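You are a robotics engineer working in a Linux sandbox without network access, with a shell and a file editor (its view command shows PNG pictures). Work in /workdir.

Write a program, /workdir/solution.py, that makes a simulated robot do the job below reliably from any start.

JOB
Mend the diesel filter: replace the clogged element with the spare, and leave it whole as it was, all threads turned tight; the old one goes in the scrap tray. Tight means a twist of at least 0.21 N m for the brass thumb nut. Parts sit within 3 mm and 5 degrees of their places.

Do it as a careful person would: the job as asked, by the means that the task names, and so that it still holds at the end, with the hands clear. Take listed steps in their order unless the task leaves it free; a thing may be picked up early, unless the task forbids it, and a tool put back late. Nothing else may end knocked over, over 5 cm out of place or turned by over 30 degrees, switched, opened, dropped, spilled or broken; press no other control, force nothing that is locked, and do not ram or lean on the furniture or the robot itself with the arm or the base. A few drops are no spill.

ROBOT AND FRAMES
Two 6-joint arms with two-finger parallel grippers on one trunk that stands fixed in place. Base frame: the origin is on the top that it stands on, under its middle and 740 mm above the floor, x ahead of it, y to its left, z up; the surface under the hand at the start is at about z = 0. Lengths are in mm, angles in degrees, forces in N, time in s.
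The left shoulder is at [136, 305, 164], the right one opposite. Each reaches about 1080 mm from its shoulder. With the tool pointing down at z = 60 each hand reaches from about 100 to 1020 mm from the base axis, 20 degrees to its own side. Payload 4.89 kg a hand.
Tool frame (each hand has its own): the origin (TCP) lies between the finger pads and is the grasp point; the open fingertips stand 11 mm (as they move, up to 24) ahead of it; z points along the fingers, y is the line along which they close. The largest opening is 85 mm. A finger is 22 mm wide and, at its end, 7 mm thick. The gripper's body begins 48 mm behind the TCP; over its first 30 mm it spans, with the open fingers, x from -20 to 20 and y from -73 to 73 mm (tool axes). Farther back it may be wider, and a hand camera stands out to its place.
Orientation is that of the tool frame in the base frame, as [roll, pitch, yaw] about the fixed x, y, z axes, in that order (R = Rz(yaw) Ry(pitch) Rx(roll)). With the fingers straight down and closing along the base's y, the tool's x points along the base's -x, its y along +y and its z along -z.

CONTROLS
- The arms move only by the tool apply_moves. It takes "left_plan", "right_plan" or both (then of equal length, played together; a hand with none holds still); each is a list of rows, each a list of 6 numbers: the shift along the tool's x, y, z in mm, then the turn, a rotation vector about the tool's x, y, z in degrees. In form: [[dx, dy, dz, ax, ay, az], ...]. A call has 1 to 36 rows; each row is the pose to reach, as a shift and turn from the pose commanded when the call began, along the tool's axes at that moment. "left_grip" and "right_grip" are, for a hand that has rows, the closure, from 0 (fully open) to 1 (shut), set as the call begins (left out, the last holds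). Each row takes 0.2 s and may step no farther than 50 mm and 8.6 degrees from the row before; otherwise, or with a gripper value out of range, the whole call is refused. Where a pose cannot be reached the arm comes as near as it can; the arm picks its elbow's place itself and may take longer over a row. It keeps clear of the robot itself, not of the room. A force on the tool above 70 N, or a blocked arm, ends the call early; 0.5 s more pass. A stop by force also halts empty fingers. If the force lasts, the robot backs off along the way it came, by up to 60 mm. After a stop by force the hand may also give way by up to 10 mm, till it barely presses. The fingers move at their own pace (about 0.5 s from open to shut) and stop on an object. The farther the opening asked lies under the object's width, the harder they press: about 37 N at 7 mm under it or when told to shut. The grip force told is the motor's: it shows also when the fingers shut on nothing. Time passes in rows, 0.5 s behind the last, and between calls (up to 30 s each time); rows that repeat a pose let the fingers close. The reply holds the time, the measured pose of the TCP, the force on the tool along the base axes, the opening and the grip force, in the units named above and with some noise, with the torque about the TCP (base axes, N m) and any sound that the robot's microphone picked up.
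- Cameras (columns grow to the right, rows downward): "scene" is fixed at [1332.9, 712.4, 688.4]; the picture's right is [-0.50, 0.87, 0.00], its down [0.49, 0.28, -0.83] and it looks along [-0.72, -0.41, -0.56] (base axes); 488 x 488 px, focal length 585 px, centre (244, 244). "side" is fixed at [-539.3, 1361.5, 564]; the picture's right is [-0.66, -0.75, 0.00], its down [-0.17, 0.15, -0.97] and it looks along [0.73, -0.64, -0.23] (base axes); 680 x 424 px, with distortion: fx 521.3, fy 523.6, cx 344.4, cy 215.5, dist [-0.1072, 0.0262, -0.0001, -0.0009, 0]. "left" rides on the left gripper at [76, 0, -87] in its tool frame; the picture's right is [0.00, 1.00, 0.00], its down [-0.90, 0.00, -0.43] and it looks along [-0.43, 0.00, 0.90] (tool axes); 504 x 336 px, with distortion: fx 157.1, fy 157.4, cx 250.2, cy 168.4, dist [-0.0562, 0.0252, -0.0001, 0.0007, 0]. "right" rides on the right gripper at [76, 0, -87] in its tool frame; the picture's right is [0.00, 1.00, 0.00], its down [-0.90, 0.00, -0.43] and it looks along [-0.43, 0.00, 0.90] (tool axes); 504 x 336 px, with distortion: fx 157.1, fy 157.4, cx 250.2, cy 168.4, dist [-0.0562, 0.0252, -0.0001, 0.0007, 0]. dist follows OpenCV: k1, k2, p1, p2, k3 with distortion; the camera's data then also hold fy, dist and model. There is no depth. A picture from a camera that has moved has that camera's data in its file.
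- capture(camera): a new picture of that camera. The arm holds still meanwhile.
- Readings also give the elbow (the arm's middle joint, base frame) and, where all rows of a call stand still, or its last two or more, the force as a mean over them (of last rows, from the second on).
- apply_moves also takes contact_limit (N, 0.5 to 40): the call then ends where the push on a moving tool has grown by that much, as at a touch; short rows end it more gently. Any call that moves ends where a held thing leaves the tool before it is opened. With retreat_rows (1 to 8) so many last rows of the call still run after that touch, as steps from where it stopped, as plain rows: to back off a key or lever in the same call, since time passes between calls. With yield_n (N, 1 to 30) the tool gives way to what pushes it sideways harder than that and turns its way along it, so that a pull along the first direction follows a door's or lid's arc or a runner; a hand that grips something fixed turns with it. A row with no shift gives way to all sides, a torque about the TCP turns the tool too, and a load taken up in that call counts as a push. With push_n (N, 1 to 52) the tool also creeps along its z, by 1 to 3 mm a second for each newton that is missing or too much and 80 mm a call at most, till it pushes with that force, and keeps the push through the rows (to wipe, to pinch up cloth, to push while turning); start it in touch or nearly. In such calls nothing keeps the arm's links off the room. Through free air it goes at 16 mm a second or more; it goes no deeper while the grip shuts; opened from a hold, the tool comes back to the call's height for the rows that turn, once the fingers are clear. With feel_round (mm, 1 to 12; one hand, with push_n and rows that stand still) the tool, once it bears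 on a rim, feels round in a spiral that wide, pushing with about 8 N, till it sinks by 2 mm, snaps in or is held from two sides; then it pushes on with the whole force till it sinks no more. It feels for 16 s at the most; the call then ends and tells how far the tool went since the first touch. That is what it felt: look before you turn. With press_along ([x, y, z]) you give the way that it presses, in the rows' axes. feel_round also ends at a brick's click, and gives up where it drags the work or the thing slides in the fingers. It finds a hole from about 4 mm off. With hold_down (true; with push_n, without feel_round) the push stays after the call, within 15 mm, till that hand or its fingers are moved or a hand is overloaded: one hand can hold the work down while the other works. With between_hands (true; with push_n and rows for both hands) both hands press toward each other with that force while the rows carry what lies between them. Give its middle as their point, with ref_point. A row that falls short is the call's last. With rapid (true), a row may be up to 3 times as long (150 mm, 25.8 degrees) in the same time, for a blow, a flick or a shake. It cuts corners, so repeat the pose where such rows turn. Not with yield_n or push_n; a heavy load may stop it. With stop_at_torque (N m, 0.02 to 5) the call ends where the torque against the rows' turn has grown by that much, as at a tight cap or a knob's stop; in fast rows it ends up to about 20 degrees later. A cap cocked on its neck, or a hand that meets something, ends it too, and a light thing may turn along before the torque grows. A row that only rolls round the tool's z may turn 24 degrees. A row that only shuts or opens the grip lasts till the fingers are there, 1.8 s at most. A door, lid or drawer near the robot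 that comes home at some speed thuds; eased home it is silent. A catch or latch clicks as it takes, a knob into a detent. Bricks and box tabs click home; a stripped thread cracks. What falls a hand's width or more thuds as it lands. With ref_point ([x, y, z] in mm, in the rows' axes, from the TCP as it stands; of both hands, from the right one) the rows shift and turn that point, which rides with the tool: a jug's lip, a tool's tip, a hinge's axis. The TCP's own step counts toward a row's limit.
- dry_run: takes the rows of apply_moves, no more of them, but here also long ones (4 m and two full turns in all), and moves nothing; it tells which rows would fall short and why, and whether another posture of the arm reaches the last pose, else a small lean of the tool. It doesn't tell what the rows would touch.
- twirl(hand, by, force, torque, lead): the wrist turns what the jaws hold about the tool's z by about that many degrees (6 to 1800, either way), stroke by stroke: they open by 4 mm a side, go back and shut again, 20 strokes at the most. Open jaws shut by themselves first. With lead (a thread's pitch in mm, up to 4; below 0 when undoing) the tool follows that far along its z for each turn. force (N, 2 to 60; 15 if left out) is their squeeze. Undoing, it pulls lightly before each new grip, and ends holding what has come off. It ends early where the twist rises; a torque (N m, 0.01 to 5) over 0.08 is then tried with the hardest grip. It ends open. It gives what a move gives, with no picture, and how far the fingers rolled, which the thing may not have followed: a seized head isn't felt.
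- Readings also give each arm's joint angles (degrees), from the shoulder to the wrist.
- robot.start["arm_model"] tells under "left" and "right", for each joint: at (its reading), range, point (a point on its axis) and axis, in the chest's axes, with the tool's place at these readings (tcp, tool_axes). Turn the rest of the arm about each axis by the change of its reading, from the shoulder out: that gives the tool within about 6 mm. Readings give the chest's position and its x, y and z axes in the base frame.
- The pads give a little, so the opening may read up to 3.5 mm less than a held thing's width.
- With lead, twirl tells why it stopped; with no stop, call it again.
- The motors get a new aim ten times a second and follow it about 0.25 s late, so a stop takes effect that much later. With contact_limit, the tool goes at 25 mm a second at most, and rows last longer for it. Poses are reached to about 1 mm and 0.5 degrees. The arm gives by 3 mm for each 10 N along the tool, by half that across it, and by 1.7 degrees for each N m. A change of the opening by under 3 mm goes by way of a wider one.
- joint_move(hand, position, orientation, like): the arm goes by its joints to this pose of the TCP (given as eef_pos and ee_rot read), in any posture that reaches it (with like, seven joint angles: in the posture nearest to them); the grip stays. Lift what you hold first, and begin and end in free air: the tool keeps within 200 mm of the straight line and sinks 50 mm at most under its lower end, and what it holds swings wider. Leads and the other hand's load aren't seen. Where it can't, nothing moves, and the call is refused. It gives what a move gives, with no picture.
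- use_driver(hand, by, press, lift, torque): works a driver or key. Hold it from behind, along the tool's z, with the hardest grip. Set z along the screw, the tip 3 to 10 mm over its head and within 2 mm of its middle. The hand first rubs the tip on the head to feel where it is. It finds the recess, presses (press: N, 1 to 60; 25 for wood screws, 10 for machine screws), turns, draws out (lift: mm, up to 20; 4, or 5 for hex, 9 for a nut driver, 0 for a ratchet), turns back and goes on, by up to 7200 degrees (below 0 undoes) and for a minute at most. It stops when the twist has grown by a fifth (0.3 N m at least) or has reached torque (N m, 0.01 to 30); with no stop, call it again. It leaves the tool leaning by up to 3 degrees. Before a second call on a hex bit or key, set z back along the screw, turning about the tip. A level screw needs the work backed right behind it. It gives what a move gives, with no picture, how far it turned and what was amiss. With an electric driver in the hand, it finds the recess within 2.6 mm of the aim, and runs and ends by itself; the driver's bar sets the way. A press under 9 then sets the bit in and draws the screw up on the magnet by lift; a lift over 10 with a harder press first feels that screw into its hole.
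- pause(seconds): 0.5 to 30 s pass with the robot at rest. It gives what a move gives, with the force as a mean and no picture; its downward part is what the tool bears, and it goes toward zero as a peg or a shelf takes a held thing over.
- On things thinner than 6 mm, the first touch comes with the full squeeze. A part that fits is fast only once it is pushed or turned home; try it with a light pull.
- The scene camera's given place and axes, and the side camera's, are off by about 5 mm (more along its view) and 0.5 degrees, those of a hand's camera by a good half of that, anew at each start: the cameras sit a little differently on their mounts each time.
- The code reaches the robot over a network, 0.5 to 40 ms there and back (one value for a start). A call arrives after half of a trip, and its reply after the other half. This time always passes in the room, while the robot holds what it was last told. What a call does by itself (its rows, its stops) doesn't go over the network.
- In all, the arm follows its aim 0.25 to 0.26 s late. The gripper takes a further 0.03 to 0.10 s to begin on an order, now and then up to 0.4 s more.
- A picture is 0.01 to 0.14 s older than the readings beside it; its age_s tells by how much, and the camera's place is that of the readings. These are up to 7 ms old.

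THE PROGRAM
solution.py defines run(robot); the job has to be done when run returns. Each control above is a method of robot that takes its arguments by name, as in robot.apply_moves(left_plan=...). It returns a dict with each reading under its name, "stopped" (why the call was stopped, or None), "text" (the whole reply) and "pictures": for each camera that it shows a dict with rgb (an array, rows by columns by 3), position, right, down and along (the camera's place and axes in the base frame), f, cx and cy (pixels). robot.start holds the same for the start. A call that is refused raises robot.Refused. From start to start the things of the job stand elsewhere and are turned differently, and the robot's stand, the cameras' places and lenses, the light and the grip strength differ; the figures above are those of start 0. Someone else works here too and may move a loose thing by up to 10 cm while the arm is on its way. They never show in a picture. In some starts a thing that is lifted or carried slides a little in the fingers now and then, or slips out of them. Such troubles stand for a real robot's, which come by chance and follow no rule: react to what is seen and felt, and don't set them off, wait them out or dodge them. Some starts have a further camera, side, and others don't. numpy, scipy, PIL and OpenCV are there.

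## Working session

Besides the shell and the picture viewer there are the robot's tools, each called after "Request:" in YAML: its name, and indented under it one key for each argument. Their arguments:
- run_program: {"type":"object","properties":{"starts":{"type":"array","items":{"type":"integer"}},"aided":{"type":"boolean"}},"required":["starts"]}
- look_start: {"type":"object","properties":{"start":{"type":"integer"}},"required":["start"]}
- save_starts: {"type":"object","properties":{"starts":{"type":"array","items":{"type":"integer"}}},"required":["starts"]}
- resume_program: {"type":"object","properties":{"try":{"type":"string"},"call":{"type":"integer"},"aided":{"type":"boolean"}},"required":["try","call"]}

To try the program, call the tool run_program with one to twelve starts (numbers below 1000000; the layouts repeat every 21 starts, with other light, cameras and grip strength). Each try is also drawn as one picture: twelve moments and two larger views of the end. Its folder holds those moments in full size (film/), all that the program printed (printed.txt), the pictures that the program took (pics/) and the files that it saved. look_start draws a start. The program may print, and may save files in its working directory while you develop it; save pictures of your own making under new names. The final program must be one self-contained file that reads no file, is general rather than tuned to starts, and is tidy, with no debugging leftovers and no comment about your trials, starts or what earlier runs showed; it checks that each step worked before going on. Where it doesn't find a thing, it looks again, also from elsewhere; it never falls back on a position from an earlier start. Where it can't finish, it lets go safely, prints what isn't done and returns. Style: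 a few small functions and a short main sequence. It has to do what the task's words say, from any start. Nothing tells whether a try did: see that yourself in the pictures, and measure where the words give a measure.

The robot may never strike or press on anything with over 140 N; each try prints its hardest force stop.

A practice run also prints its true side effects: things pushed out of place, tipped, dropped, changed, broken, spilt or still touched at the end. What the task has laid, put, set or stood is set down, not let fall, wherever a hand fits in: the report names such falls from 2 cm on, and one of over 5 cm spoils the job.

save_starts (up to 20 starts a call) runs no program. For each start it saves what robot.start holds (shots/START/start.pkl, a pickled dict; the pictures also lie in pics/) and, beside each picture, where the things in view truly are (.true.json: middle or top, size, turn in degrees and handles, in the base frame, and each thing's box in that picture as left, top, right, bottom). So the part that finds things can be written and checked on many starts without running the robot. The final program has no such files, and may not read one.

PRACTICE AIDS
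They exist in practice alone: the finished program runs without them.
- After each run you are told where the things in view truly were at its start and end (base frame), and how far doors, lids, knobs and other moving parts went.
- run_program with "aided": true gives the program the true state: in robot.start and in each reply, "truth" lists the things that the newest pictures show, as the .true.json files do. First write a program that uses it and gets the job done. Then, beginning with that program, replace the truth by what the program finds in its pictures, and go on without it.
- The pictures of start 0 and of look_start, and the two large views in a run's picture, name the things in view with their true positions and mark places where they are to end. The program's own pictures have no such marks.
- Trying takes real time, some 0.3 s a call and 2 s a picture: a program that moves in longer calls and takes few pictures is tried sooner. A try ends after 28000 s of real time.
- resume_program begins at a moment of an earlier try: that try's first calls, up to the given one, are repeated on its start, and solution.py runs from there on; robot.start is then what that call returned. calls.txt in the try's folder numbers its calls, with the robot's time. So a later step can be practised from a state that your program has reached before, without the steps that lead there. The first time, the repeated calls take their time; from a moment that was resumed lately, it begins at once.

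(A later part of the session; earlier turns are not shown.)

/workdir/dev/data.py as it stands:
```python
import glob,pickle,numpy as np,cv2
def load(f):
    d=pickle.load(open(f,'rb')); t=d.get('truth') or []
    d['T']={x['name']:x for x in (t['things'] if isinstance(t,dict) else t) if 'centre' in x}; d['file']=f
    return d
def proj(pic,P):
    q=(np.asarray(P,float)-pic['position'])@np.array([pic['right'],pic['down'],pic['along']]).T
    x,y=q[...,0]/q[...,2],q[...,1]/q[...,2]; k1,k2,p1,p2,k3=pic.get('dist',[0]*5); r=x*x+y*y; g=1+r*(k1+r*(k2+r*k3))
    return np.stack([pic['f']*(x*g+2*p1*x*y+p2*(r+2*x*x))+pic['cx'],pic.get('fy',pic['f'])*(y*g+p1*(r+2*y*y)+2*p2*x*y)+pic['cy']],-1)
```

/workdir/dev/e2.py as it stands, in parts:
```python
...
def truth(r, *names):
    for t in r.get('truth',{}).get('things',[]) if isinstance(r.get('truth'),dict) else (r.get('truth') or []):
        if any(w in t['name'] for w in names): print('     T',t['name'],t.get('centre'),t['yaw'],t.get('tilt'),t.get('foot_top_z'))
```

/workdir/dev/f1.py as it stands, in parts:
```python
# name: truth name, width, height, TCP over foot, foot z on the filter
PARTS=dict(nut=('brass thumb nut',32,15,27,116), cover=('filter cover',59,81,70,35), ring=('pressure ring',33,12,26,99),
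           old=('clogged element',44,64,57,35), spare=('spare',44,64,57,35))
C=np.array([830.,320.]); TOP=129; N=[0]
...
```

View /tmp/m.png

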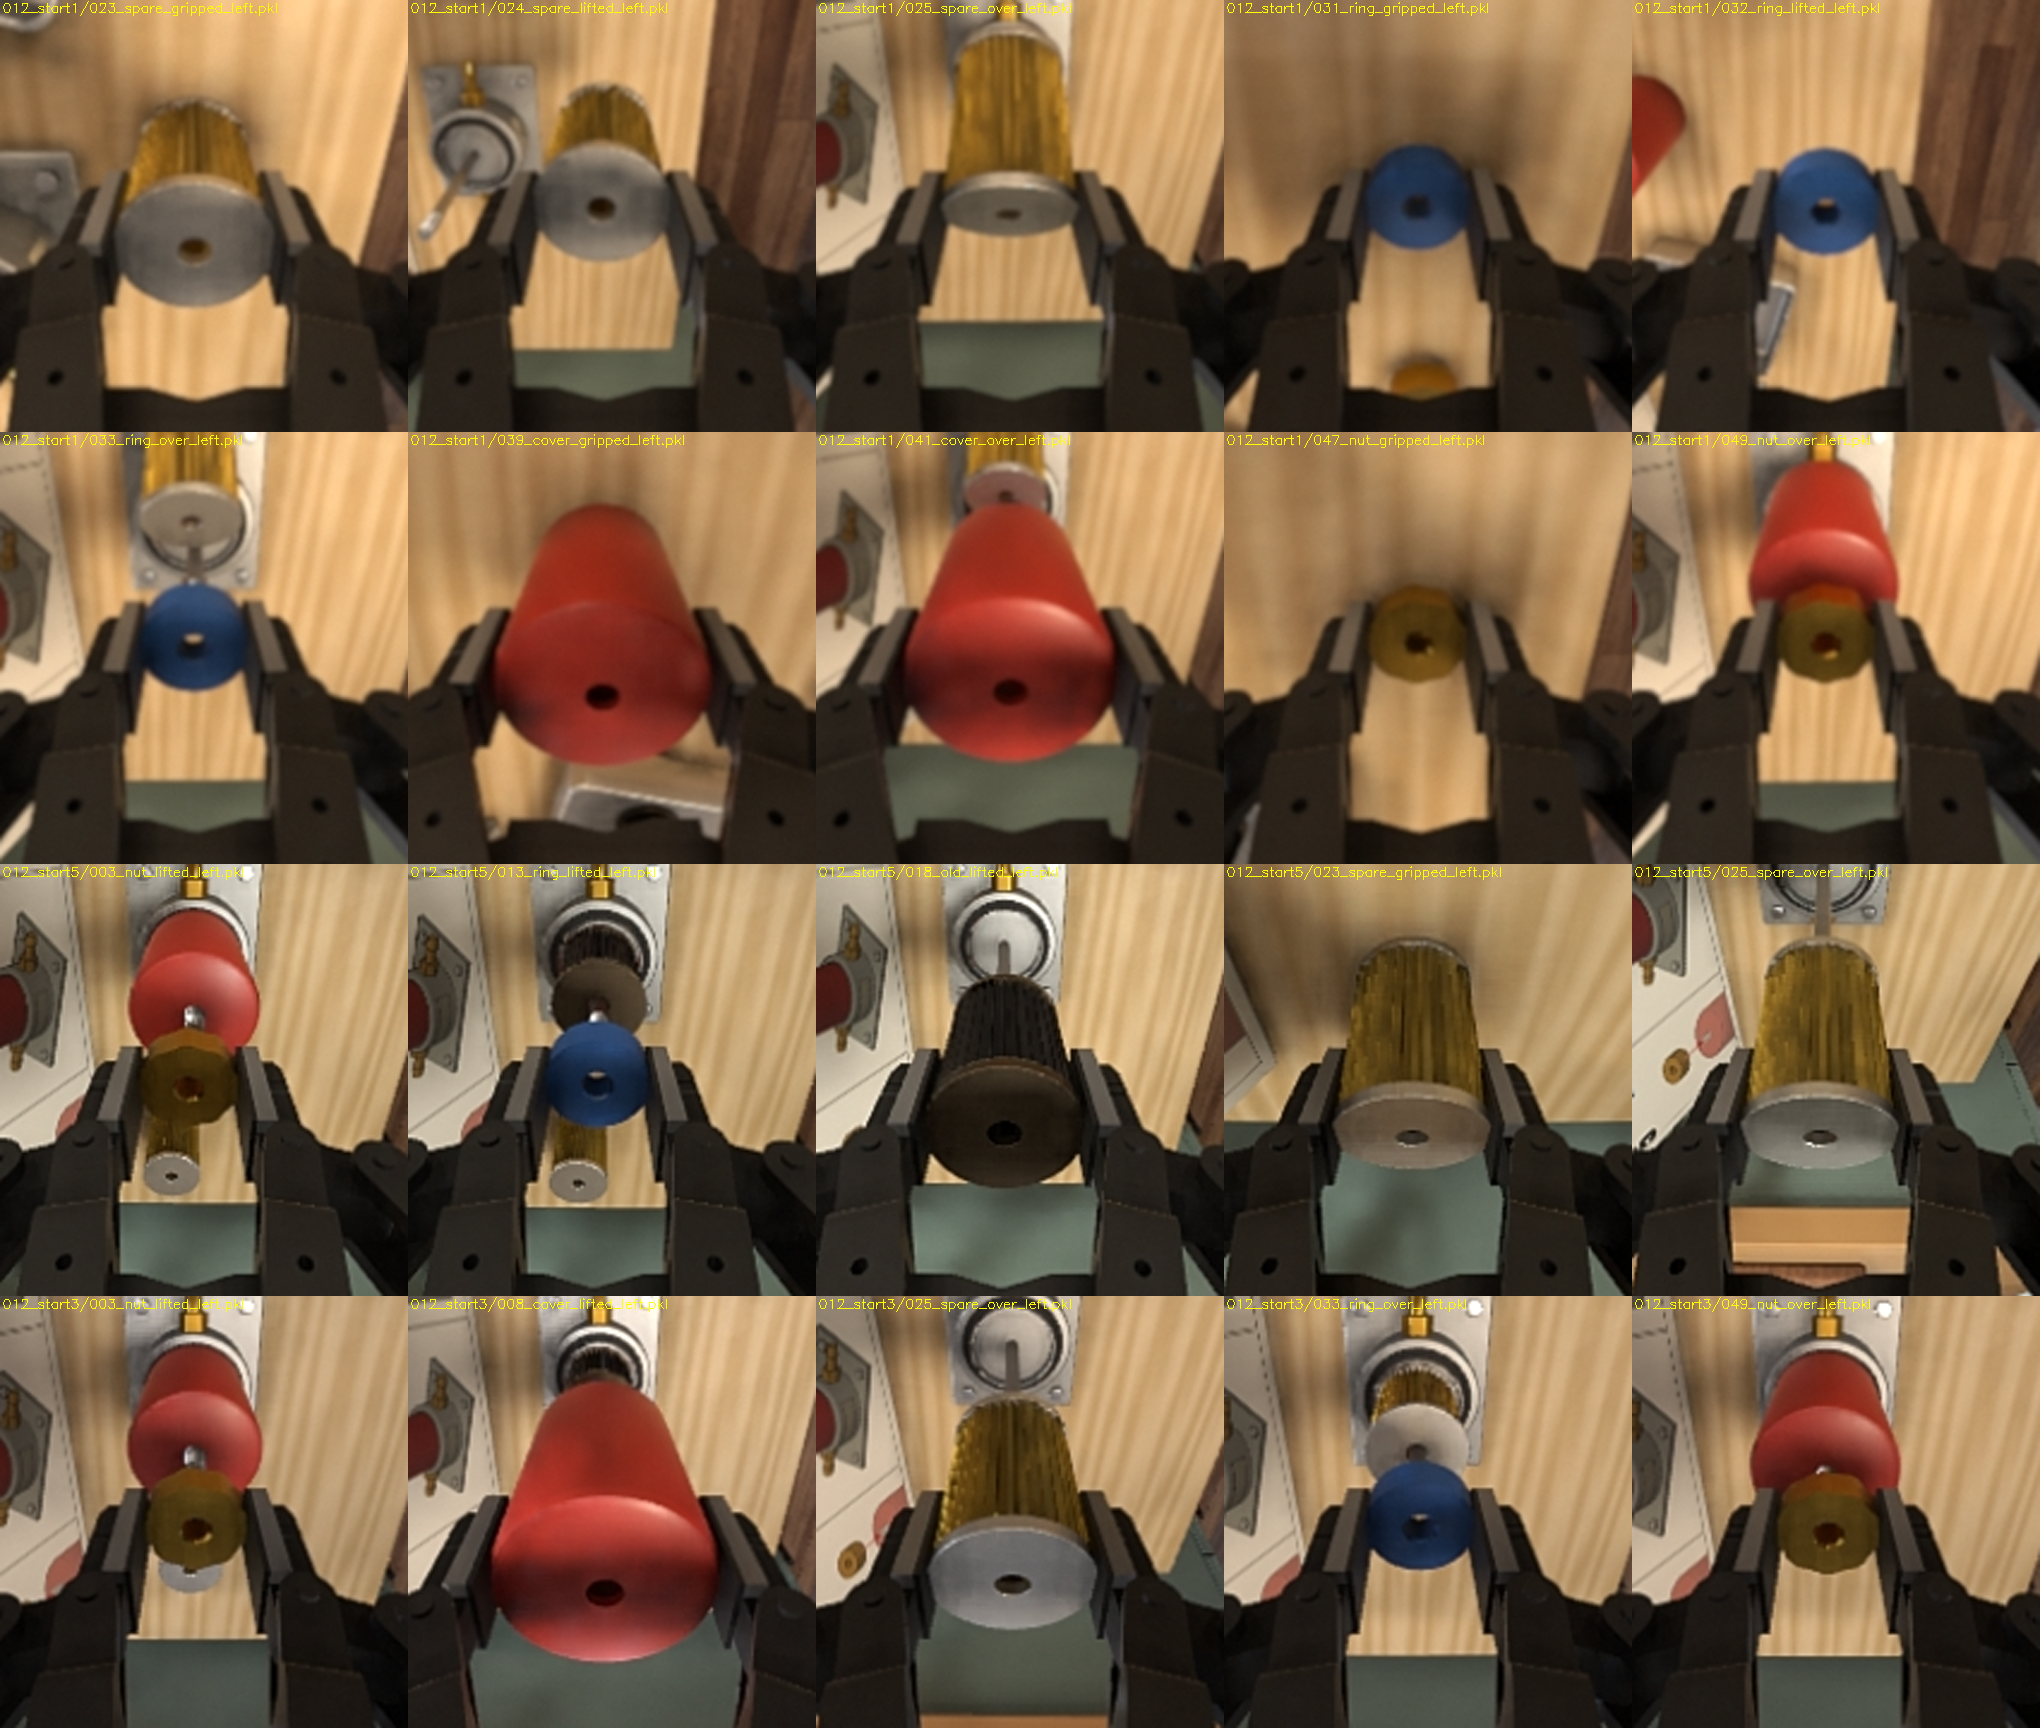

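```bash
cd /workdir; cat > dev/vis.py <<'EOF'
from collections import namedtuple

import cv2
import numpy as np
from scipy.spatial.transform import Rotation

Part = namedtuple("Part", "name radius height face flank hold seat")
NUT = Part("thumb nut", 15.7, 15, "yellow", "yellow", 27, 116)
COVER = Part("cover", 29.3, 80, "red", "red", 70, 35)
RING = Part("pressure ring", 16.4, 12, "blue", "blue", 26, 99)
CLOGGED = Part("clogged element", 22, 64, "dark", "dark", 57, 35)
SPARE = Part("spare element", 22, 64, "grey", "yellow", 57, 35)
BORE = 4.8
UP = np.array([0.0, 0.0, 1.0])
WOOD = np.array([0.21, -0.35, 5.0])


def unit(v):
    return v / (np.linalg.norm(v, axis=-1, keepdims=True) + 1e-9)


def ramp(value, zero, one):
    return np.clip((value - zero) / (one - zero), 0, 1)


def tints(rgb):
    """Log red/green, log blue/green and log green."""
    red, green, blue = np.moveaxis(np.log(rgb + 8.0), -1, 0)
    return np.stack([red - green, blue - green, green], -1)


class View:
    """A picture with its camera, and its pixels sorted by colour relative to the table's wood."""

    def __init__(self, picture, wood=WOOD, mount=np.zeros(6)):
        self.picture = picture
        self.rgb = cv2.GaussianBlur(np.asarray(picture["rgb"], np.float32), (0, 0), 0.6)
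        red, blue, light = np.moveaxis(tints(self.rgb) - wood, -1, 0)
        glare = ramp(self.rgb[..., 1], 225, 245)
        self.colour = dict(
            wood=ramp(np.hypot(red / 0.09, blue / 0.13), 1.3, 0.7) * ramp(light, -1.0, -0.7),
            red=ramp(red, 0.25, 0.45),
            blue=ramp(red, -0.2, -0.35) * ramp(blue, 0.35, 0.5),
            yellow=np.maximum(ramp(blue, -0.15, -0.35) * ramp(red, 0.6, 0.4), glare),
            grey=np.maximum(ramp(np.hypot(red + 0.15, blue - 0.25), 0.28, 0.16) * ramp(light, -1.3, -1.0), glare),
            dark=ramp(light, -0.4, -0.8) * ramp(np.hypot(red, blue - 0.1), 0.35, 0.25))
        self.remount(mount)

    def remount(self, mount):
        """Correct the camera's given pose by a shift and a turn in its own axes."""
        axes = np.array([self.picture[k] for k in ("right", "down", "along")], float).T
        self.eye = np.array(self.picture["position"], float) + axes @ mount[:3]
        self.axes = axes @ Rotation.from_rotvec(mount[3:], degrees=True).as_matrix()

    def project(self, points):
        pic = self.picture
        x, y, z = np.moveaxis((points - self.eye) @ self.axes, -1, 0)
        z = np.maximum(z, 1e-3)
        x, y = np.clip(x / z, -3, 3), np.clip(y / z, -3, 3)
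        k1, k2, p1, p2, k3 = pic.get("dist") or [0] * 5
        rr = x * x + y * y
        gain = 1 + rr * (k1 + rr * (k2 + rr * k3))
        u = x * gain + 2 * p1 * x * y + p2 * (rr + 2 * x * x)
        v = y * gain + 2 * p2 * x * y + p1 * (rr + 2 * y * y)
        return np.stack([pic["f"] * u + pic["cx"], pic.get("fy", pic["f"]) * v + pic["cy"]], -1)

    def shows(self, colour, points):
        """How much each point looks like the colour; 0 outside the picture."""
        u, v = np.moveaxis(np.round(self.project(points)).astype(int), -1, 0)
        rows, columns = self.rgb.shape[:2]
        inside = (u >= 0) & (u < columns) & (v >= 0) & (v < rows)
        return self.colour[colour][v.clip(0, rows - 1), u.clip(0, columns - 1)] * inside

    def trace(self, points, tangents):
        """Pixels of points on a line, and the line's normals there."""
        pixels = self.project(points)
        return pixels, unit(self.project(points + 0.1 * tangents) - pixels)[..., ::-1] * [1, -1]

    def contrast(self, pixels, normals):
        """Colour step across each pixel."""
        one, other = (cv2.remap(self.rgb, (pixels + side * normals).astype(np.float32), None, cv2.INTER_LINEAR,
                                borderMode=cv2.BORDER_REPLICATE) for side in (1, -1))
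        return np.linalg.norm(one - other, axis=-1)


def frame(view, part, middles, axes):
    """For cylinders: the axis towards the face in view, two directions across it, the half angle of the flank seen."""
    to_eye = view.eye - middles
    height = np.sum(to_eye * axes, -1, keepdims=True)
    off_axis = to_eye - height * axes
    axes = axes * np.where(height < 0, -1, 1)
    near = unit(off_axis + 1e-6)
    half = np.arccos(np.minimum(part.radius / (np.linalg.norm(off_axis, axis=-1, keepdims=True) + 1e-9), 1))
    return axes[:, None], near[:, None], np.cross(axes, near)[:, None], half


def outline(view, part, middles, axes, n=12):
    """Points and tangents of the edges seen of cylinders: face, bore, far end and both flanks."""
    axes, near, side, half = frame(view, part, middles, axes)
    spread, ones = (np.arange(n) + 0.5) / n, np.ones_like(half)
    circle, arc = 2 * np.pi * ones * np.r_[spread / 2, spread / 2 + 0.5], half * (2 * spread - 1)
    m = max(2, int(n * part.height / 150))
    angle = np.hstack([circle, circle[:, ::3], arc, np.repeat(half, m, 1), np.repeat(-half, m, 1)])[..., None]
    bore = circle[:, ::3].shape[1]
    radius = np.r_[[part.radius] * 2 * n, [BORE] * bore, [part.radius] * (n + 2 * m)][:, None]
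    level = np.r_[[0.5] * (2 * n + bore), [-0.5] * n, np.tile((np.arange(m) + 0.5) / m - 0.5, 2)][:, None]
    points = middles[:, None] + radius * (np.cos(angle) * near + np.sin(angle) * side) + level * part.height * axes
    tangents = np.cos(angle) * side - np.sin(angle) * near
    tangents[:, -2 * m:] = axes
    return points, tangents


def colour_match(view, part, middles, axes):
    axes, near, side, half = frame(view, part, middles, axes)
    angle = np.arange(8)[:, None] * np.pi / 4
    face = middles[:, None] + 0.7 * part.radius * (np.cos(angle) * near + np.sin(angle) * side) + part.height / 2 * axes
    angle = (half * np.tile([-0.6, 0, 0.6], 3))[..., None]
    level = np.repeat([-0.3, 0, 0.3], 3)[:, None] * part.height
    flank = middles[:, None] + part.radius * (np.cos(angle) * near + np.sin(angle) * side) + level * axes
    return (view.shows(part.face, face).mean(1) + view.shows(part.flank, flank).mean(1)) / 2


def edge_match(view, points, tangents):
    pixels, normals = view.trace(points, tangents)
    across, along = view.contrast(pixels, normals), view.contrast(pixels, normals[..., ::-1] * [1, -1])
    step = np.maximum(across - along, 0)
    return np.mean(step / (step + 15), 1)


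def match(view, part, middles, axes):
    """How well the picture agrees with the part at each pose, from 0 to 1."""
    axes = np.broadcast_to(axes, middles.shape)
    score = colour_match(view, part, middles, axes)
    likely = np.argsort(-score)[:6000]
    result = np.zeros(len(middles))
    result[likely] = score[likely] * edge_match(view, *outline(view, part, middles[likely], axes[likely]))
    return result


def refine(model, guess, spread):
    """Adjust parameters until the outlines that model(parameters) lists lie on the pictures' edges."""
    def traces(values):
        return [(view, *view.trace(*(a[0] for a in outline(view, part, middle[None], axis[None], 24))))
                for view, part, middle, axis in model(values)]

    values, spread = np.array(guess, float), np.array(spread, float)
    for reach in (3, 3, 2, 2, 1.5, 1.5, 1, 1):
        lines = traces(values)
        pixels, normals = (np.vstack([line[k] for line in lines]) for k in (1, 2))
        shifts = np.linspace(-reach - 1, reach + 1, 41)
        steps = np.vstack([view.contrast(p[:, None] + shifts[:, None] * n[:, None], n[:, None]) for view, p, n in lines])
        peak = steps.max(1)
        crest = np.maximum(steps - 0.8 * peak[:, None], 1e-9)
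        gap = crest @ shifts / crest.sum(1)
        weight = peak / (peak + 20) * ramp(np.abs(gap), reach + 0.5, 0)
        slopes = np.array([np.sum((np.vstack([line[1] for line in traces(values + d)]) - pixels) * normals, 1)
                           for d in np.diag(spread) * 0.01]).T / 0.01
        normal = slopes.T * weight @ slopes + np.eye(len(values))
        values += spread * np.linalg.solve(normal, slopes.T @ (weight * gap) + (guess - values) / spread)
    return values


def grid(centre, reach, step):
    ticks = np.arange(-reach, reach + step / 2, step)
    return np.array(centre[:2]) + np.stack(np.meshgrid(ticks, ticks), -1).reshape(-1, 2)


def at_height(places, z):
    return np.concatenate([places, np.full_like(places[..., :1], z)], -1)


def find_standing(view, part, around, reach, floor=0):
    middles = at_height(grid(around, reach, 1.5), floor + part.height / 2)
    best = middles[np.argmax(match(view, part, middles, UP))]
    best[:2] = refine(lambda xy: [(view, part, np.r_[xy, best[2]], UP)], best[:2], [5, 5])
    return best, match(view, part, best[None], UP)[0]


def find_filter(view, around, reach):
    places = grid(around, reach, 1.0)
    score = sum(match(view, p, at_height(places, p.seat + p.height / 2), UP) for p in (COVER, NUT))
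    return places[np.argmax(score)], score.max() / 2


def calibrate(views, places):
    """The stud's place and the hand camera's mounting error, from views of the closed filter."""
    def remounted(values):
        for view in views:
            view.remount(values[2:])
        return np.r_[values[:2], NUT.seat + NUT.height]
    from scipy.optimize import least_squares
    for v in views: v.remount(np.zeros(6))
    seen = [v.project(np.r_[p, NUT.seat + NUT.height]) for v, p in zip(views, places)]
    spread = np.array([50, 50, 2.5, 2.5, 2.5, 0.3, 0.3, 0.3])
    guess = np.r_[np.mean(places, 0), np.zeros(6)]
    def misses(values):
        top = remounted(values)
        return np.r_[np.ravel([v.project(top) - s for v, s in zip(views, seen)]) / 0.5, (values - guess) / spread]
    rough = least_squares(misses, guess).x
    def model(values):
        remounted(values)
        return [(v, p, np.r_[values[:2], p.seat + p.height / 2], UP) for v in views for p in (NUT, COVER)]
    fine = refine(model, rough, spread)
    remounted(fine)
    return rough, fine
EOF
cat > dev/draw.py <<'EOF'
import cv2,numpy as np
from vis import *
def draw(view,items,size=70,sc=4,txt=''):
    im=cv2.resize(np.asarray(view.picture['rgb'])[:,:,::-1].copy(),None,fx=sc,fy=sc,interpolation=cv2.INTER_CUBIC)
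    for part,m,a in items:
        uv=view.project(outline(view,part,np.array(m,float)[None],np.array(a,float)[None],24)[0][0])
        for u in uv: cv2.circle(im,tuple(np.round((u+.5)*sc-.5).astype(int).tolist()),1,(0,255,0),-1)
    c=view.project(np.array(items[0][1],float)); im=cv2.getRectSubPix(im,(2*size*sc,2*size*sc),(float(c[0]*sc),float(c[1]*sc)))
    cv2.putText(im,txt,(2,14),0,.5,(0,255,255),1); return im
def sheet(ims,cols,out):
    ims=list(ims)
    while len(ims)%cols: ims.append(np.zeros_like(ims[0]))
    cv2.imwrite(out,np.vstack([np.hstack(ims[i:i+cols]) for i in range(0,len(ims),cols)]))
EOF
cat > /tmp/t1.py <<'EOF'
import sys,time; sys.path.insert(0,'/workdir/dev')
from data import *; from vis import *; from draw import *
np.set_printoptions(precision=2,suppress=True,linewidth=200); ims=[]
for run in sorted(glob.glob('/workdir/runs/011_start*')):
    D={k:load(f'{run}/{k}_left.pkl') for k in 'ABCDGH'}; t=time.time()
    V={k:View(d['pic']) for k,d in D.items()}
    F=[find_filter(V[k],[830,320],15) for k in 'ABCD']
    rough,fine=calibrate([V[k] for k in 'ABCD'],[f[0] for f in F])
    out=[]
    for m in (rough,fine):
      for k in 'GH':
        V[k].remount(m[2:]); s=np.array(D[k]['T']['spare']['centre']); p,sc=find_standing(V[k],SPARE,s,30); out+=[*(p-s)[:2]]
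    print(run[-7:],np.array([f[1] for f in F]),rough[:2]-[830,320],fine-[830,320,0,0,0,0,0,0],np.array(out),round(sc,2),round(time.time()-t,1))
    if len(ims)<8:
        for k in 'ABC': ims.append(draw(V[k],[(p,[*fine[:2],p.seat+p.height/2],UP) for p in (COVER,NUT)],55))
        ims.append(draw(V['H'],[(SPARE,p,UP)],55))
sheet(ims,4,'/tmp/m.png')
EOF
python /tmp/t1.py
```

```text
Traceback (most recent call last):
  File "/tmp/t1.py", line 7, in <module>
    F=[find_filter(V[k],[830,320],15) for k in 'ABCD']
       ~~~~~~~~~~~^^^^^^^^^^^^^^^^^^^
  File "/workdir/dev/vis.py", line 181, in find_filter
    score = sum(match(view, p, at_height(places, p.seat + p.height / 2), UP) for p in (COVER, NUT))
  File "/workdir/dev/vis.py", line 181, in <genexpr>
    score = sum(match(view, p, at_height(places, p.seat + p.height / 2), UP) for p in (COVER, NUT))
                ~~~~~^^^^^^^^^^^^^^^^^^^^^^^^^^^^^^^^^^^^^^^^^^^^^^^^^^^^^^^
  File "/workdir/dev/vis.py", line 133, in match
    score = colour_match(view, part, middles, axes)
  File "/workdir/dev/vis.py", line 120, in colour_match
    return (view.shows(part.face, face).mean(1) + view.shows(part.flank, flank).mean(1)) / 2
            ~~~~~~~~~~^^^^^^^^^^^^^^^^^
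  File "/workdir/dev/vis.py", line 69, in shows
    u, v = np.moveaxis(np.round(self.project(points)).astype(int), -1, 0)
                                ~~~~~~~~~~~~^^^^^^^^
  File "/workdir/dev/vis.py", line 60, in project
    k1, k2, p1, p2, k3 = pic.get("dist") or [0] * 5
                         ^^^^^^^^^^^^^^^^^^^^^^^^^^
ValueError: The truth value of an array with more than one element is ambiguous. Use a.any() or a.all()
```

View /tmp/m.png

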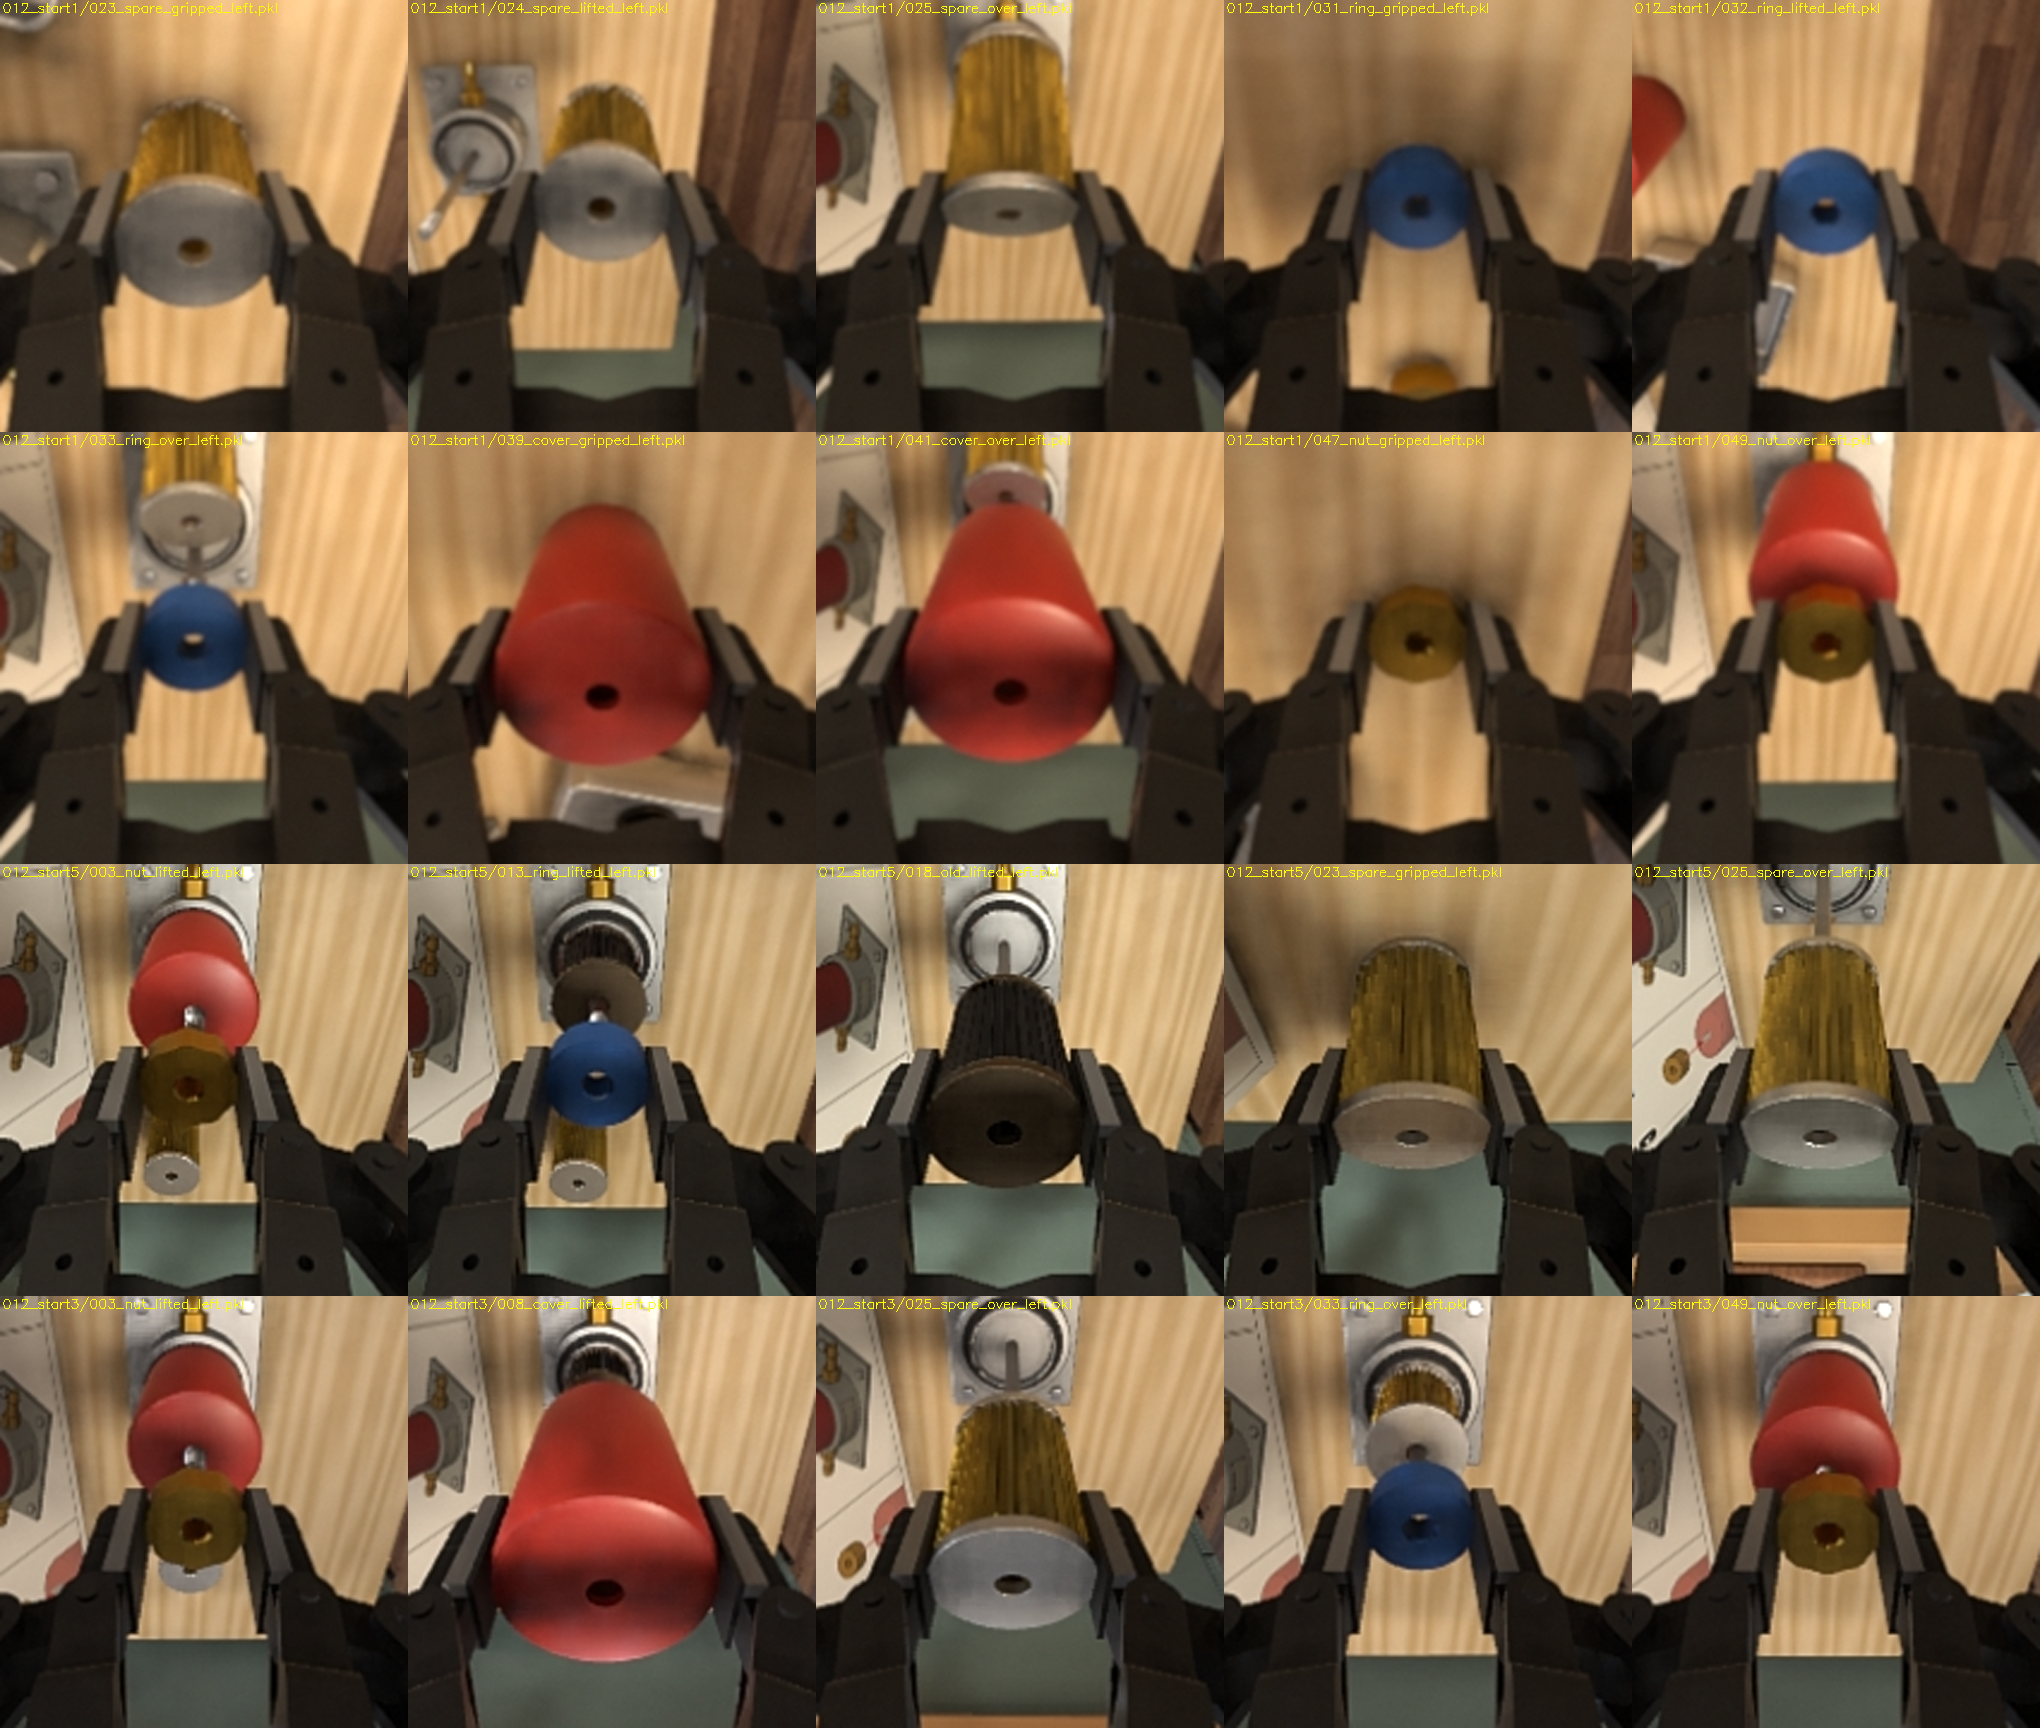

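```bash
cd /workdir; sed -i 's/pic.get("dist") or \[0\] \* 5/pic.get("dist", [0] * 5)/' dev/vis.py; python /tmp/t1.py; python - <<'EOF'
import pickle
s=pickle.load(open('/workdir/shots/0/start.pkl','rb'))
for k,p in s['pictures'].items(): print(k,{a:b for a,b in p.items() if a!='rgb'})
print([k for k in s])
EOF
```

```text
_start1 [0.62 0.41 0.43 0.38] [-0.32 -0.01] [-0.28  0.16 -0.38  4.09  2.03 -0.71  0.16  0.05] [-1.98  0.46 -1.94  1.06  0.27  0.23 -0.18  0.75] 0.48 0.6
start10 [0.64 0.41 0.37 0.39] [-0.27  0.5 ] [-0.4  -0.04  0.65 -0.62 -0.23 -0.03  0.27  0.11] [-3.23  0.84 -1.03  0.48 -1.43  0.59  0.12  0.24] 0.63 0.5
start13 [0.59 0.39 0.39 0.37] [ 0.03 -0.2 ] [-0.33 -0.11  1.43 -3.4   1.07 -0.53 -0.18 -0.1 ] [-2.42  0.17 -0.67  0.01 -0.05 -0.23  0.35 -0.17] 0.56 0.4
start14 [0.57 0.36 0.37 0.34] [0.39 0.83] [ 0.1   0.68  0.6  -1.62 -6.91 -0.38  0.27  0.12] [-0.78 -0.25 -1.28  0.    0.33  0.01  0.17  0.1 ] 0.54 0.4
start15 [0.54 0.36 0.38 0.34] [-0.25 -0.96] [ 0.45 -0.27  0.32 -1.21 -5.36 -0.32  0.18  0.07] [-1.06  0.27  0.17 -0.37  0.42  0.54  1.42 -0.2 ] 0.51 0.4
start17 [0.6  0.37 0.41 0.36] [ 0.36 -0.03] [ 0.42  0.29 -2.35 -0.9  -2.67 -0.52  0.08  0.09] [-0.71 -0.94 -1.94 -0.35  1.35 -0.76  0.52 -0.01] 0.57 0.4
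start19 [0.59 0.4  0.43 0.39] [0.38 0.32] [ 0.28  0.19 -2.19 -0.63 -0.66 -0.7   0.11  0.1 ] [-2.01 -0.55 -1.59 -0.2  -0.1  -0.6   0.04 -0.39] 0.55 0.4
_start2 [0.62 0.41 0.44 0.42] [ 0.3  -0.28] [ 0.27 -0.07  0.66 -1.52  3.49 -0.65  0.   -0.03] [-1.7  -0.38  0.39 -0.35  0.13 -0.5  -0.12 -0.36] 0.52 0.4
start20 [0.56 0.4  0.39 0.38] [ 0.12 -0.41] [ 0.12 -0.43 -0.22 -1.64 -0.81 -0.57  0.29  0.14] [-2.35 -1.04 -0.55 -0.57  0.33 -1.1   1.58 -0.7 ] 0.55 0.4
_start4 [0.56 0.36 0.4  0.35] [-0.32  0.31] [-0.05  0.26  3.46 -1.2   3.78 -0.61  0.1  -0.02] [-1.54  0.8  -0.83  0.84  0.24  0.42 -0.4   0.46] 0.56 0.4
_start7 [0.57 0.39 0.41 0.37] [0.36 0.33] [ 0.42  0.03 -1.14 -1.11 -1.73 -0.65 -0.14 -0.04] [-1.23  0.06 -0.33 -0.43  0.29  0.12  0.61 -0.23] 0.55 0.4
_start8 [0.57 0.39 0.36 0.38] [0.4  0.35] [ 0.33  0.29  2.48 -0.19  1.17 -0.48  0.31  0.07] [-2.67  0.03 -1.78  0.56  0.11 -0.22  0.22  0.17] 0.63 0.4
scene {'position': array([1332.9,  712.4,  688.4]), 'right': array([-0.4989,  0.8667,  0.    ]), 'down': array([ 0.4859,  0.2797, -0.828 ]), 'along': array([-0.7176, -0.4131, -0.5607]), 'f': 585.0, 'cx': 244.0, 'cy': 244.0, 'age_s': 0.064}
right {'position': array([312. ,  13.7, 448.9]), 'right': array([ 1.4e-03,  1.0e+00, -1.0e-04]), 'down': array([ 0.9029, -0.0012,  0.4298]), 'along': array([ 4.298e-01, -8.000e-04, -9.029e-01]), 'f': 157.1, 'cx': 250.2, 'cy': 168.4, 'fy': 157.4, 'dist': array([-0.0562,  0.0252, -0.0001,  0.0007,  0.    ]), 'model': 'radial', 'age_s': 0.085}
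left {'position': array([386. , 525.3, 497. ]), 'right': array([ 0.0014,  1.    , -0.001 ]), 'down': array([ 9.030e-01, -8.000e-04,  4.296e-01]), 'along': array([ 0.4296, -0.0014, -0.903 ]), 'f': 157.1, 'cx': 250.2, 'cy': 168.4, 'fy': 157.4, 'dist': array([-0.0562,  0.0252, -0.0001,  0.0007,  0.    ]), 'model': 'radial', 'age_s': 0.091}
side {'position': array([-539.3, 1361.5,  564. ]), 'right': array([-0.6609, -0.7504,  0.    ]), 'down': array([-0.1741,  0.1534, -0.9727]), 'along': array([ 0.73  , -0.6429, -0.232 ]), 'f': 521.3, 'cx': 344.4, 'cy': 215.5, 'fy': 523.6, 'dist': array([-1.072e-01,  2.620e-02, -1.000e-04, -9.000e-04,  0.000e+00]), 'model': 'radial', 'age_s': 0.091}
['stopped', 'text', 'clock', 'left_eef_pos', 'left_ee_rot', 'left_ft_force', 'left_ft_torque', 'left_finger_gap', 'left_grip_force', 'left_joint angles', 'left_elbow', 'right_eef_pos', 'right_ee_rot', 'right_ft_force', 'right_ft_torque', 'right_finger_gap', 'right_grip_force', 'right_joint angles', 'right_elbow', 'chest position', 'chest axes', 'pictures', 'arm_model']
```

View /tmp/m.png

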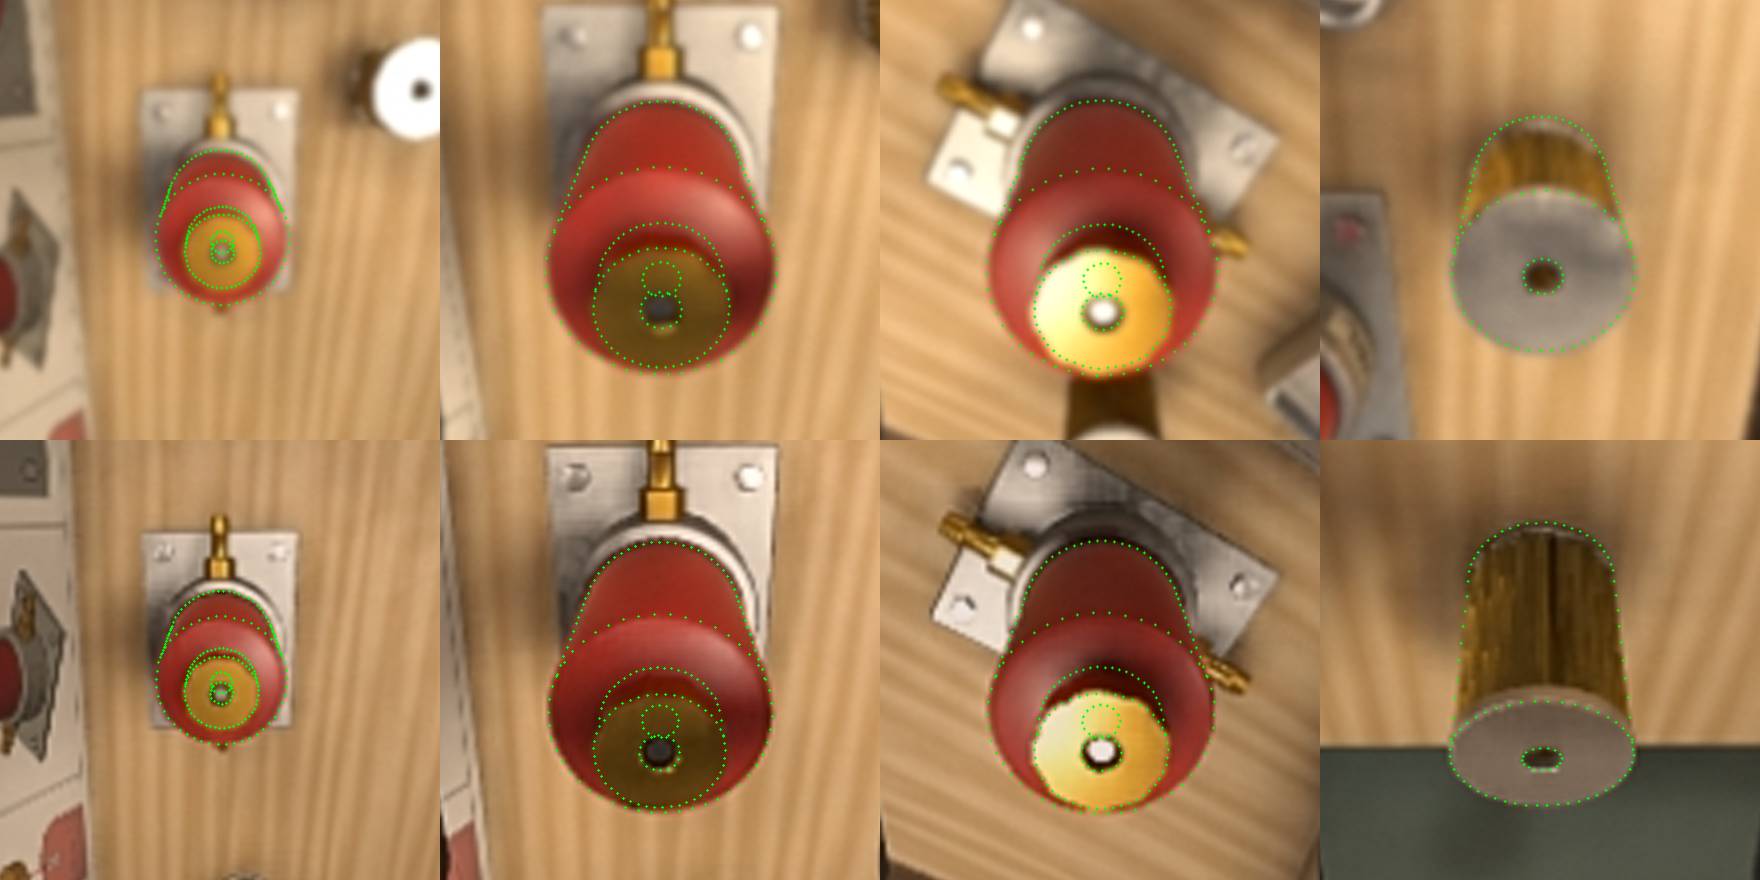

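```bash
cd /workdir; python - <<'EOF'
s=open('dev/vis.py').read()
s=s.replace('"name radius height face flank hold seat"','"name radius height cap face flank hold seat"')
s=s.replace('15.7, 15, "y','15.7, 15, 0, "y').replace('29.3, 80, "r','29.3, 80, 0, "r').replace('16.4, 12, "b','16.4, 12, 0, "b').replace('22, 64, "dark"','22, 64, 0, "dark"').replace('22, 64, "grey"','22, 64, 3.3, "grey"')
a=s.index('def outline'); b=s.index('def colour_match')
s=s[:a]+'''def outline(view, part, middles, axes, n=12):
    """Points and tangents of the edges seen of cylinders: face, bore, both rims of the flank and its two sides."""
    axes, near, side, half = frame(view, part, middles, axes)
    sweep, m = np.linspace(-1, 1, 2 * n + 1)[1::2], 2 + int(n * part.height / 200)
    top, rim = part.height / 2, part.height / 2 - part.cap
    angle = np.hstack([np.pi + (np.pi - half) * sweep, 0 * half + np.pi * sweep[::2], half * sweep, half * sweep,
                       np.repeat(half, m, 1), np.repeat(-half, m, 1)])[..., None]
    radius = np.repeat([part.radius, BORE, part.radius], [n, n // 2, 2 * n + 2 * m])[:, None]
    level = np.r_[np.repeat([top, rim, -rim], [n + n // 2, n, n]), np.tile(np.linspace(-0.7, 0.7, m), 2) * top][:, None]
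    points = middles[:, None] + radius * (np.cos(angle) * near + np.sin(angle) * side) + level * axes
    tangents = np.cos(angle) * side - np.sin(angle) * near
    tangents[:, -2 * m:] = axes
    return points, tangents


'''+s[b:]
s=s.replace('pic["f"] * u + pic["cx"], pic.get("fy", pic["f"]) * v + pic["cy"]], -1)','pic["f"] * u + pic["cx"], pic.get("fy", pic["f"]) * v + pic["cy"]], -1) - HALF')
s=s.replace('BORE = 4.8','BORE = 4.8\nHALF = 0.5')
open('dev/vis.py','w').write(s)
EOF
cat > /tmp/t2.py <<'EOF'
import sys,time; sys.path.insert(0,'/workdir/dev')
from data import *; from vis import *; from draw import *; import vis
np.set_printoptions(precision=2,suppress=True,linewidth=200)
NAMES=dict(nut=('brass thumb nut',NUT),cover=('filter cover',COVER),ring=('pressure ring',RING),old=('clogged element',CLOGGED),spare=('spare',SPARE))
import re
M={}
for run in sorted(glob.glob('/workdir/runs/012_start*')):
    obs=[]
    for f in sorted(glob.glob(run+'/0*_left.pkl')):
        n,k,tag=f.split('/')[-1].split('_')[:3]
        if tag not in('parked','hover','around','A','B'): continue
        d=load(f); t=d['T'][NAMES[k][0]]
        if t['tilt']>1: continue
        obs.append((View(d['pic']),k,np.array([*t['centre'][:2],t['foot_top_z'][0]]),tag))
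    keys=list(NAMES)
    # mount 6, then per part: radius, foot offset, top offset ; spare cap
    def model(v,obs=obs):
        out=[]
        for view,k,foot,tag in obs:
            view.remount(v[:6]); i=6+3*keys.index(k); p=NAMES[k][1]
            lo,hi=v[i+1],p.height+v[i+2]
            out.append((view,p._replace(radius=p.radius+v[i],height=hi-lo,cap=p.cap+v[-1]*(k=='spare')),foot+[0,0,(lo+hi)/2],UP))
            if tag in 'AB': out.append((view,COVER._replace(radius=COVER.radius+v[9],height=80+v[11]-5-v[-2]),np.array([830,320,(35+5+v[-2]+115+v[11])/2]),UP))
        return out
    # rough mount
    from scipy.optimize import least_squares
    seen=[]
    for view,k,foot,tag in obs:
        p=NAMES[k][1]; m,sc=find_standing(view,p,foot,12,foot[2]); seen.append(view.project(m+[0,0,p.height/2]))
    def mis(v):
        r=[]
        for (view,k,foot,tag),s in zip(obs,seen): view.remount(v); r+=[*(view.project(foot+[0,0,NAMES[k][1].height])-s)]
        return np.r_[np.array(r)/.5,v/[2.5,2.5,2.5,.3,.3,.3]]
    r=least_squares(mis,np.zeros(6),loss='soft_l1').x
    v=refine(model,np.r_[r,np.zeros(17)],[2.5]*3+[.3]*3+[1,1,.3]*5+[3,1])
    print(run[-7:],r,v[:6],'\n',v[6:21].reshape(5,3).tolist().__repr__()[:0],*v[6:21].reshape(5,3),v[21:]); M[run]=v[:6]
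pickle.dump(M,open('/tmp/mounts.pkl','wb'))
EOF
python /tmp/t2.py
```

```text
Traceback (most recent call last):
  File "/tmp/t2.py", line 35, in <module>
    v=refine(model,np.r_[r,np.zeros(17)],[2.5]*3+[.3]*3+[1,1,.3]*5+[3,1])
  File "/workdir/dev/vis.py", line 156, in refine
    slopes = np.array([np.sum((np.vstack([line[1] for line in traces(values + d)]) - pixels) * normals, 1)
                               ~~~~~~~~~~~~~~~~~~~~~~~~~~~~~~~~~~~~~~~~~~~~~~~~~~~~^~~~~~~~
ValueError: operands could not be broadcast together with shapes (1552,2) (1556,2) 
```

```bash
cd /workdir; sed -i 's|2 + int(n \* part.height / 200)|n // 4|' dev/vis.py; python /tmp/t2.py
```

```text
_start1 [-0.47  4.4   2.53 -0.28  0.01 -0.01] [-0.82  3.84  3.76 -0.51  0.11 -0.02] 
  [-0.01  3.19  0.13] [-0.57 -0.2   0.04] [ 0.71  0.09 -0.46] [-0.47  0.3   0.06] [ 0.04 -0.37  0.03] [-5.23  0.31]
_start2 [ 0.47 -0.08  5.9   0.03 -0.01 -0.02] [ 0.55 -1.04  4.79 -0.28 -0.07 -0.07] 
  [-0.11  3.52  0.07] [-0.41 -0.62 -0.06] [ 0.7  -0.01 -0.39] [-0.09 -0.03 -0.03] [0.05 0.   0.22] [-6.89  0.48]
_start3 [-0.05 -3.28  1.11  0.02 -0.09 -0.04] [-0.59 -4.34  8.21 -0.21 -0.12  0.08] 
  [ 0.04  2.56 -0.21] [-0.2  -1.32 -0.09] [ 0.85 -0.05 -0.36] [-0.    0.01  0.01] [-0.21  2.05  0.66] [-7.62  1.16]
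_start5 [ 1.35 -0.92  0.67  0.06  0.01 -0.01] [ 1.79 -1.97  2.73 -0.24 -0.15  0.  ] 
  [-0.08  1.98  0.01] [-0.3  -0.1  -0.03] [ 0.81  0.17 -0.28] [ 0.01 -0.21 -0.18] [-0.17  1.51  0.46] [-5.99  1.07]
```

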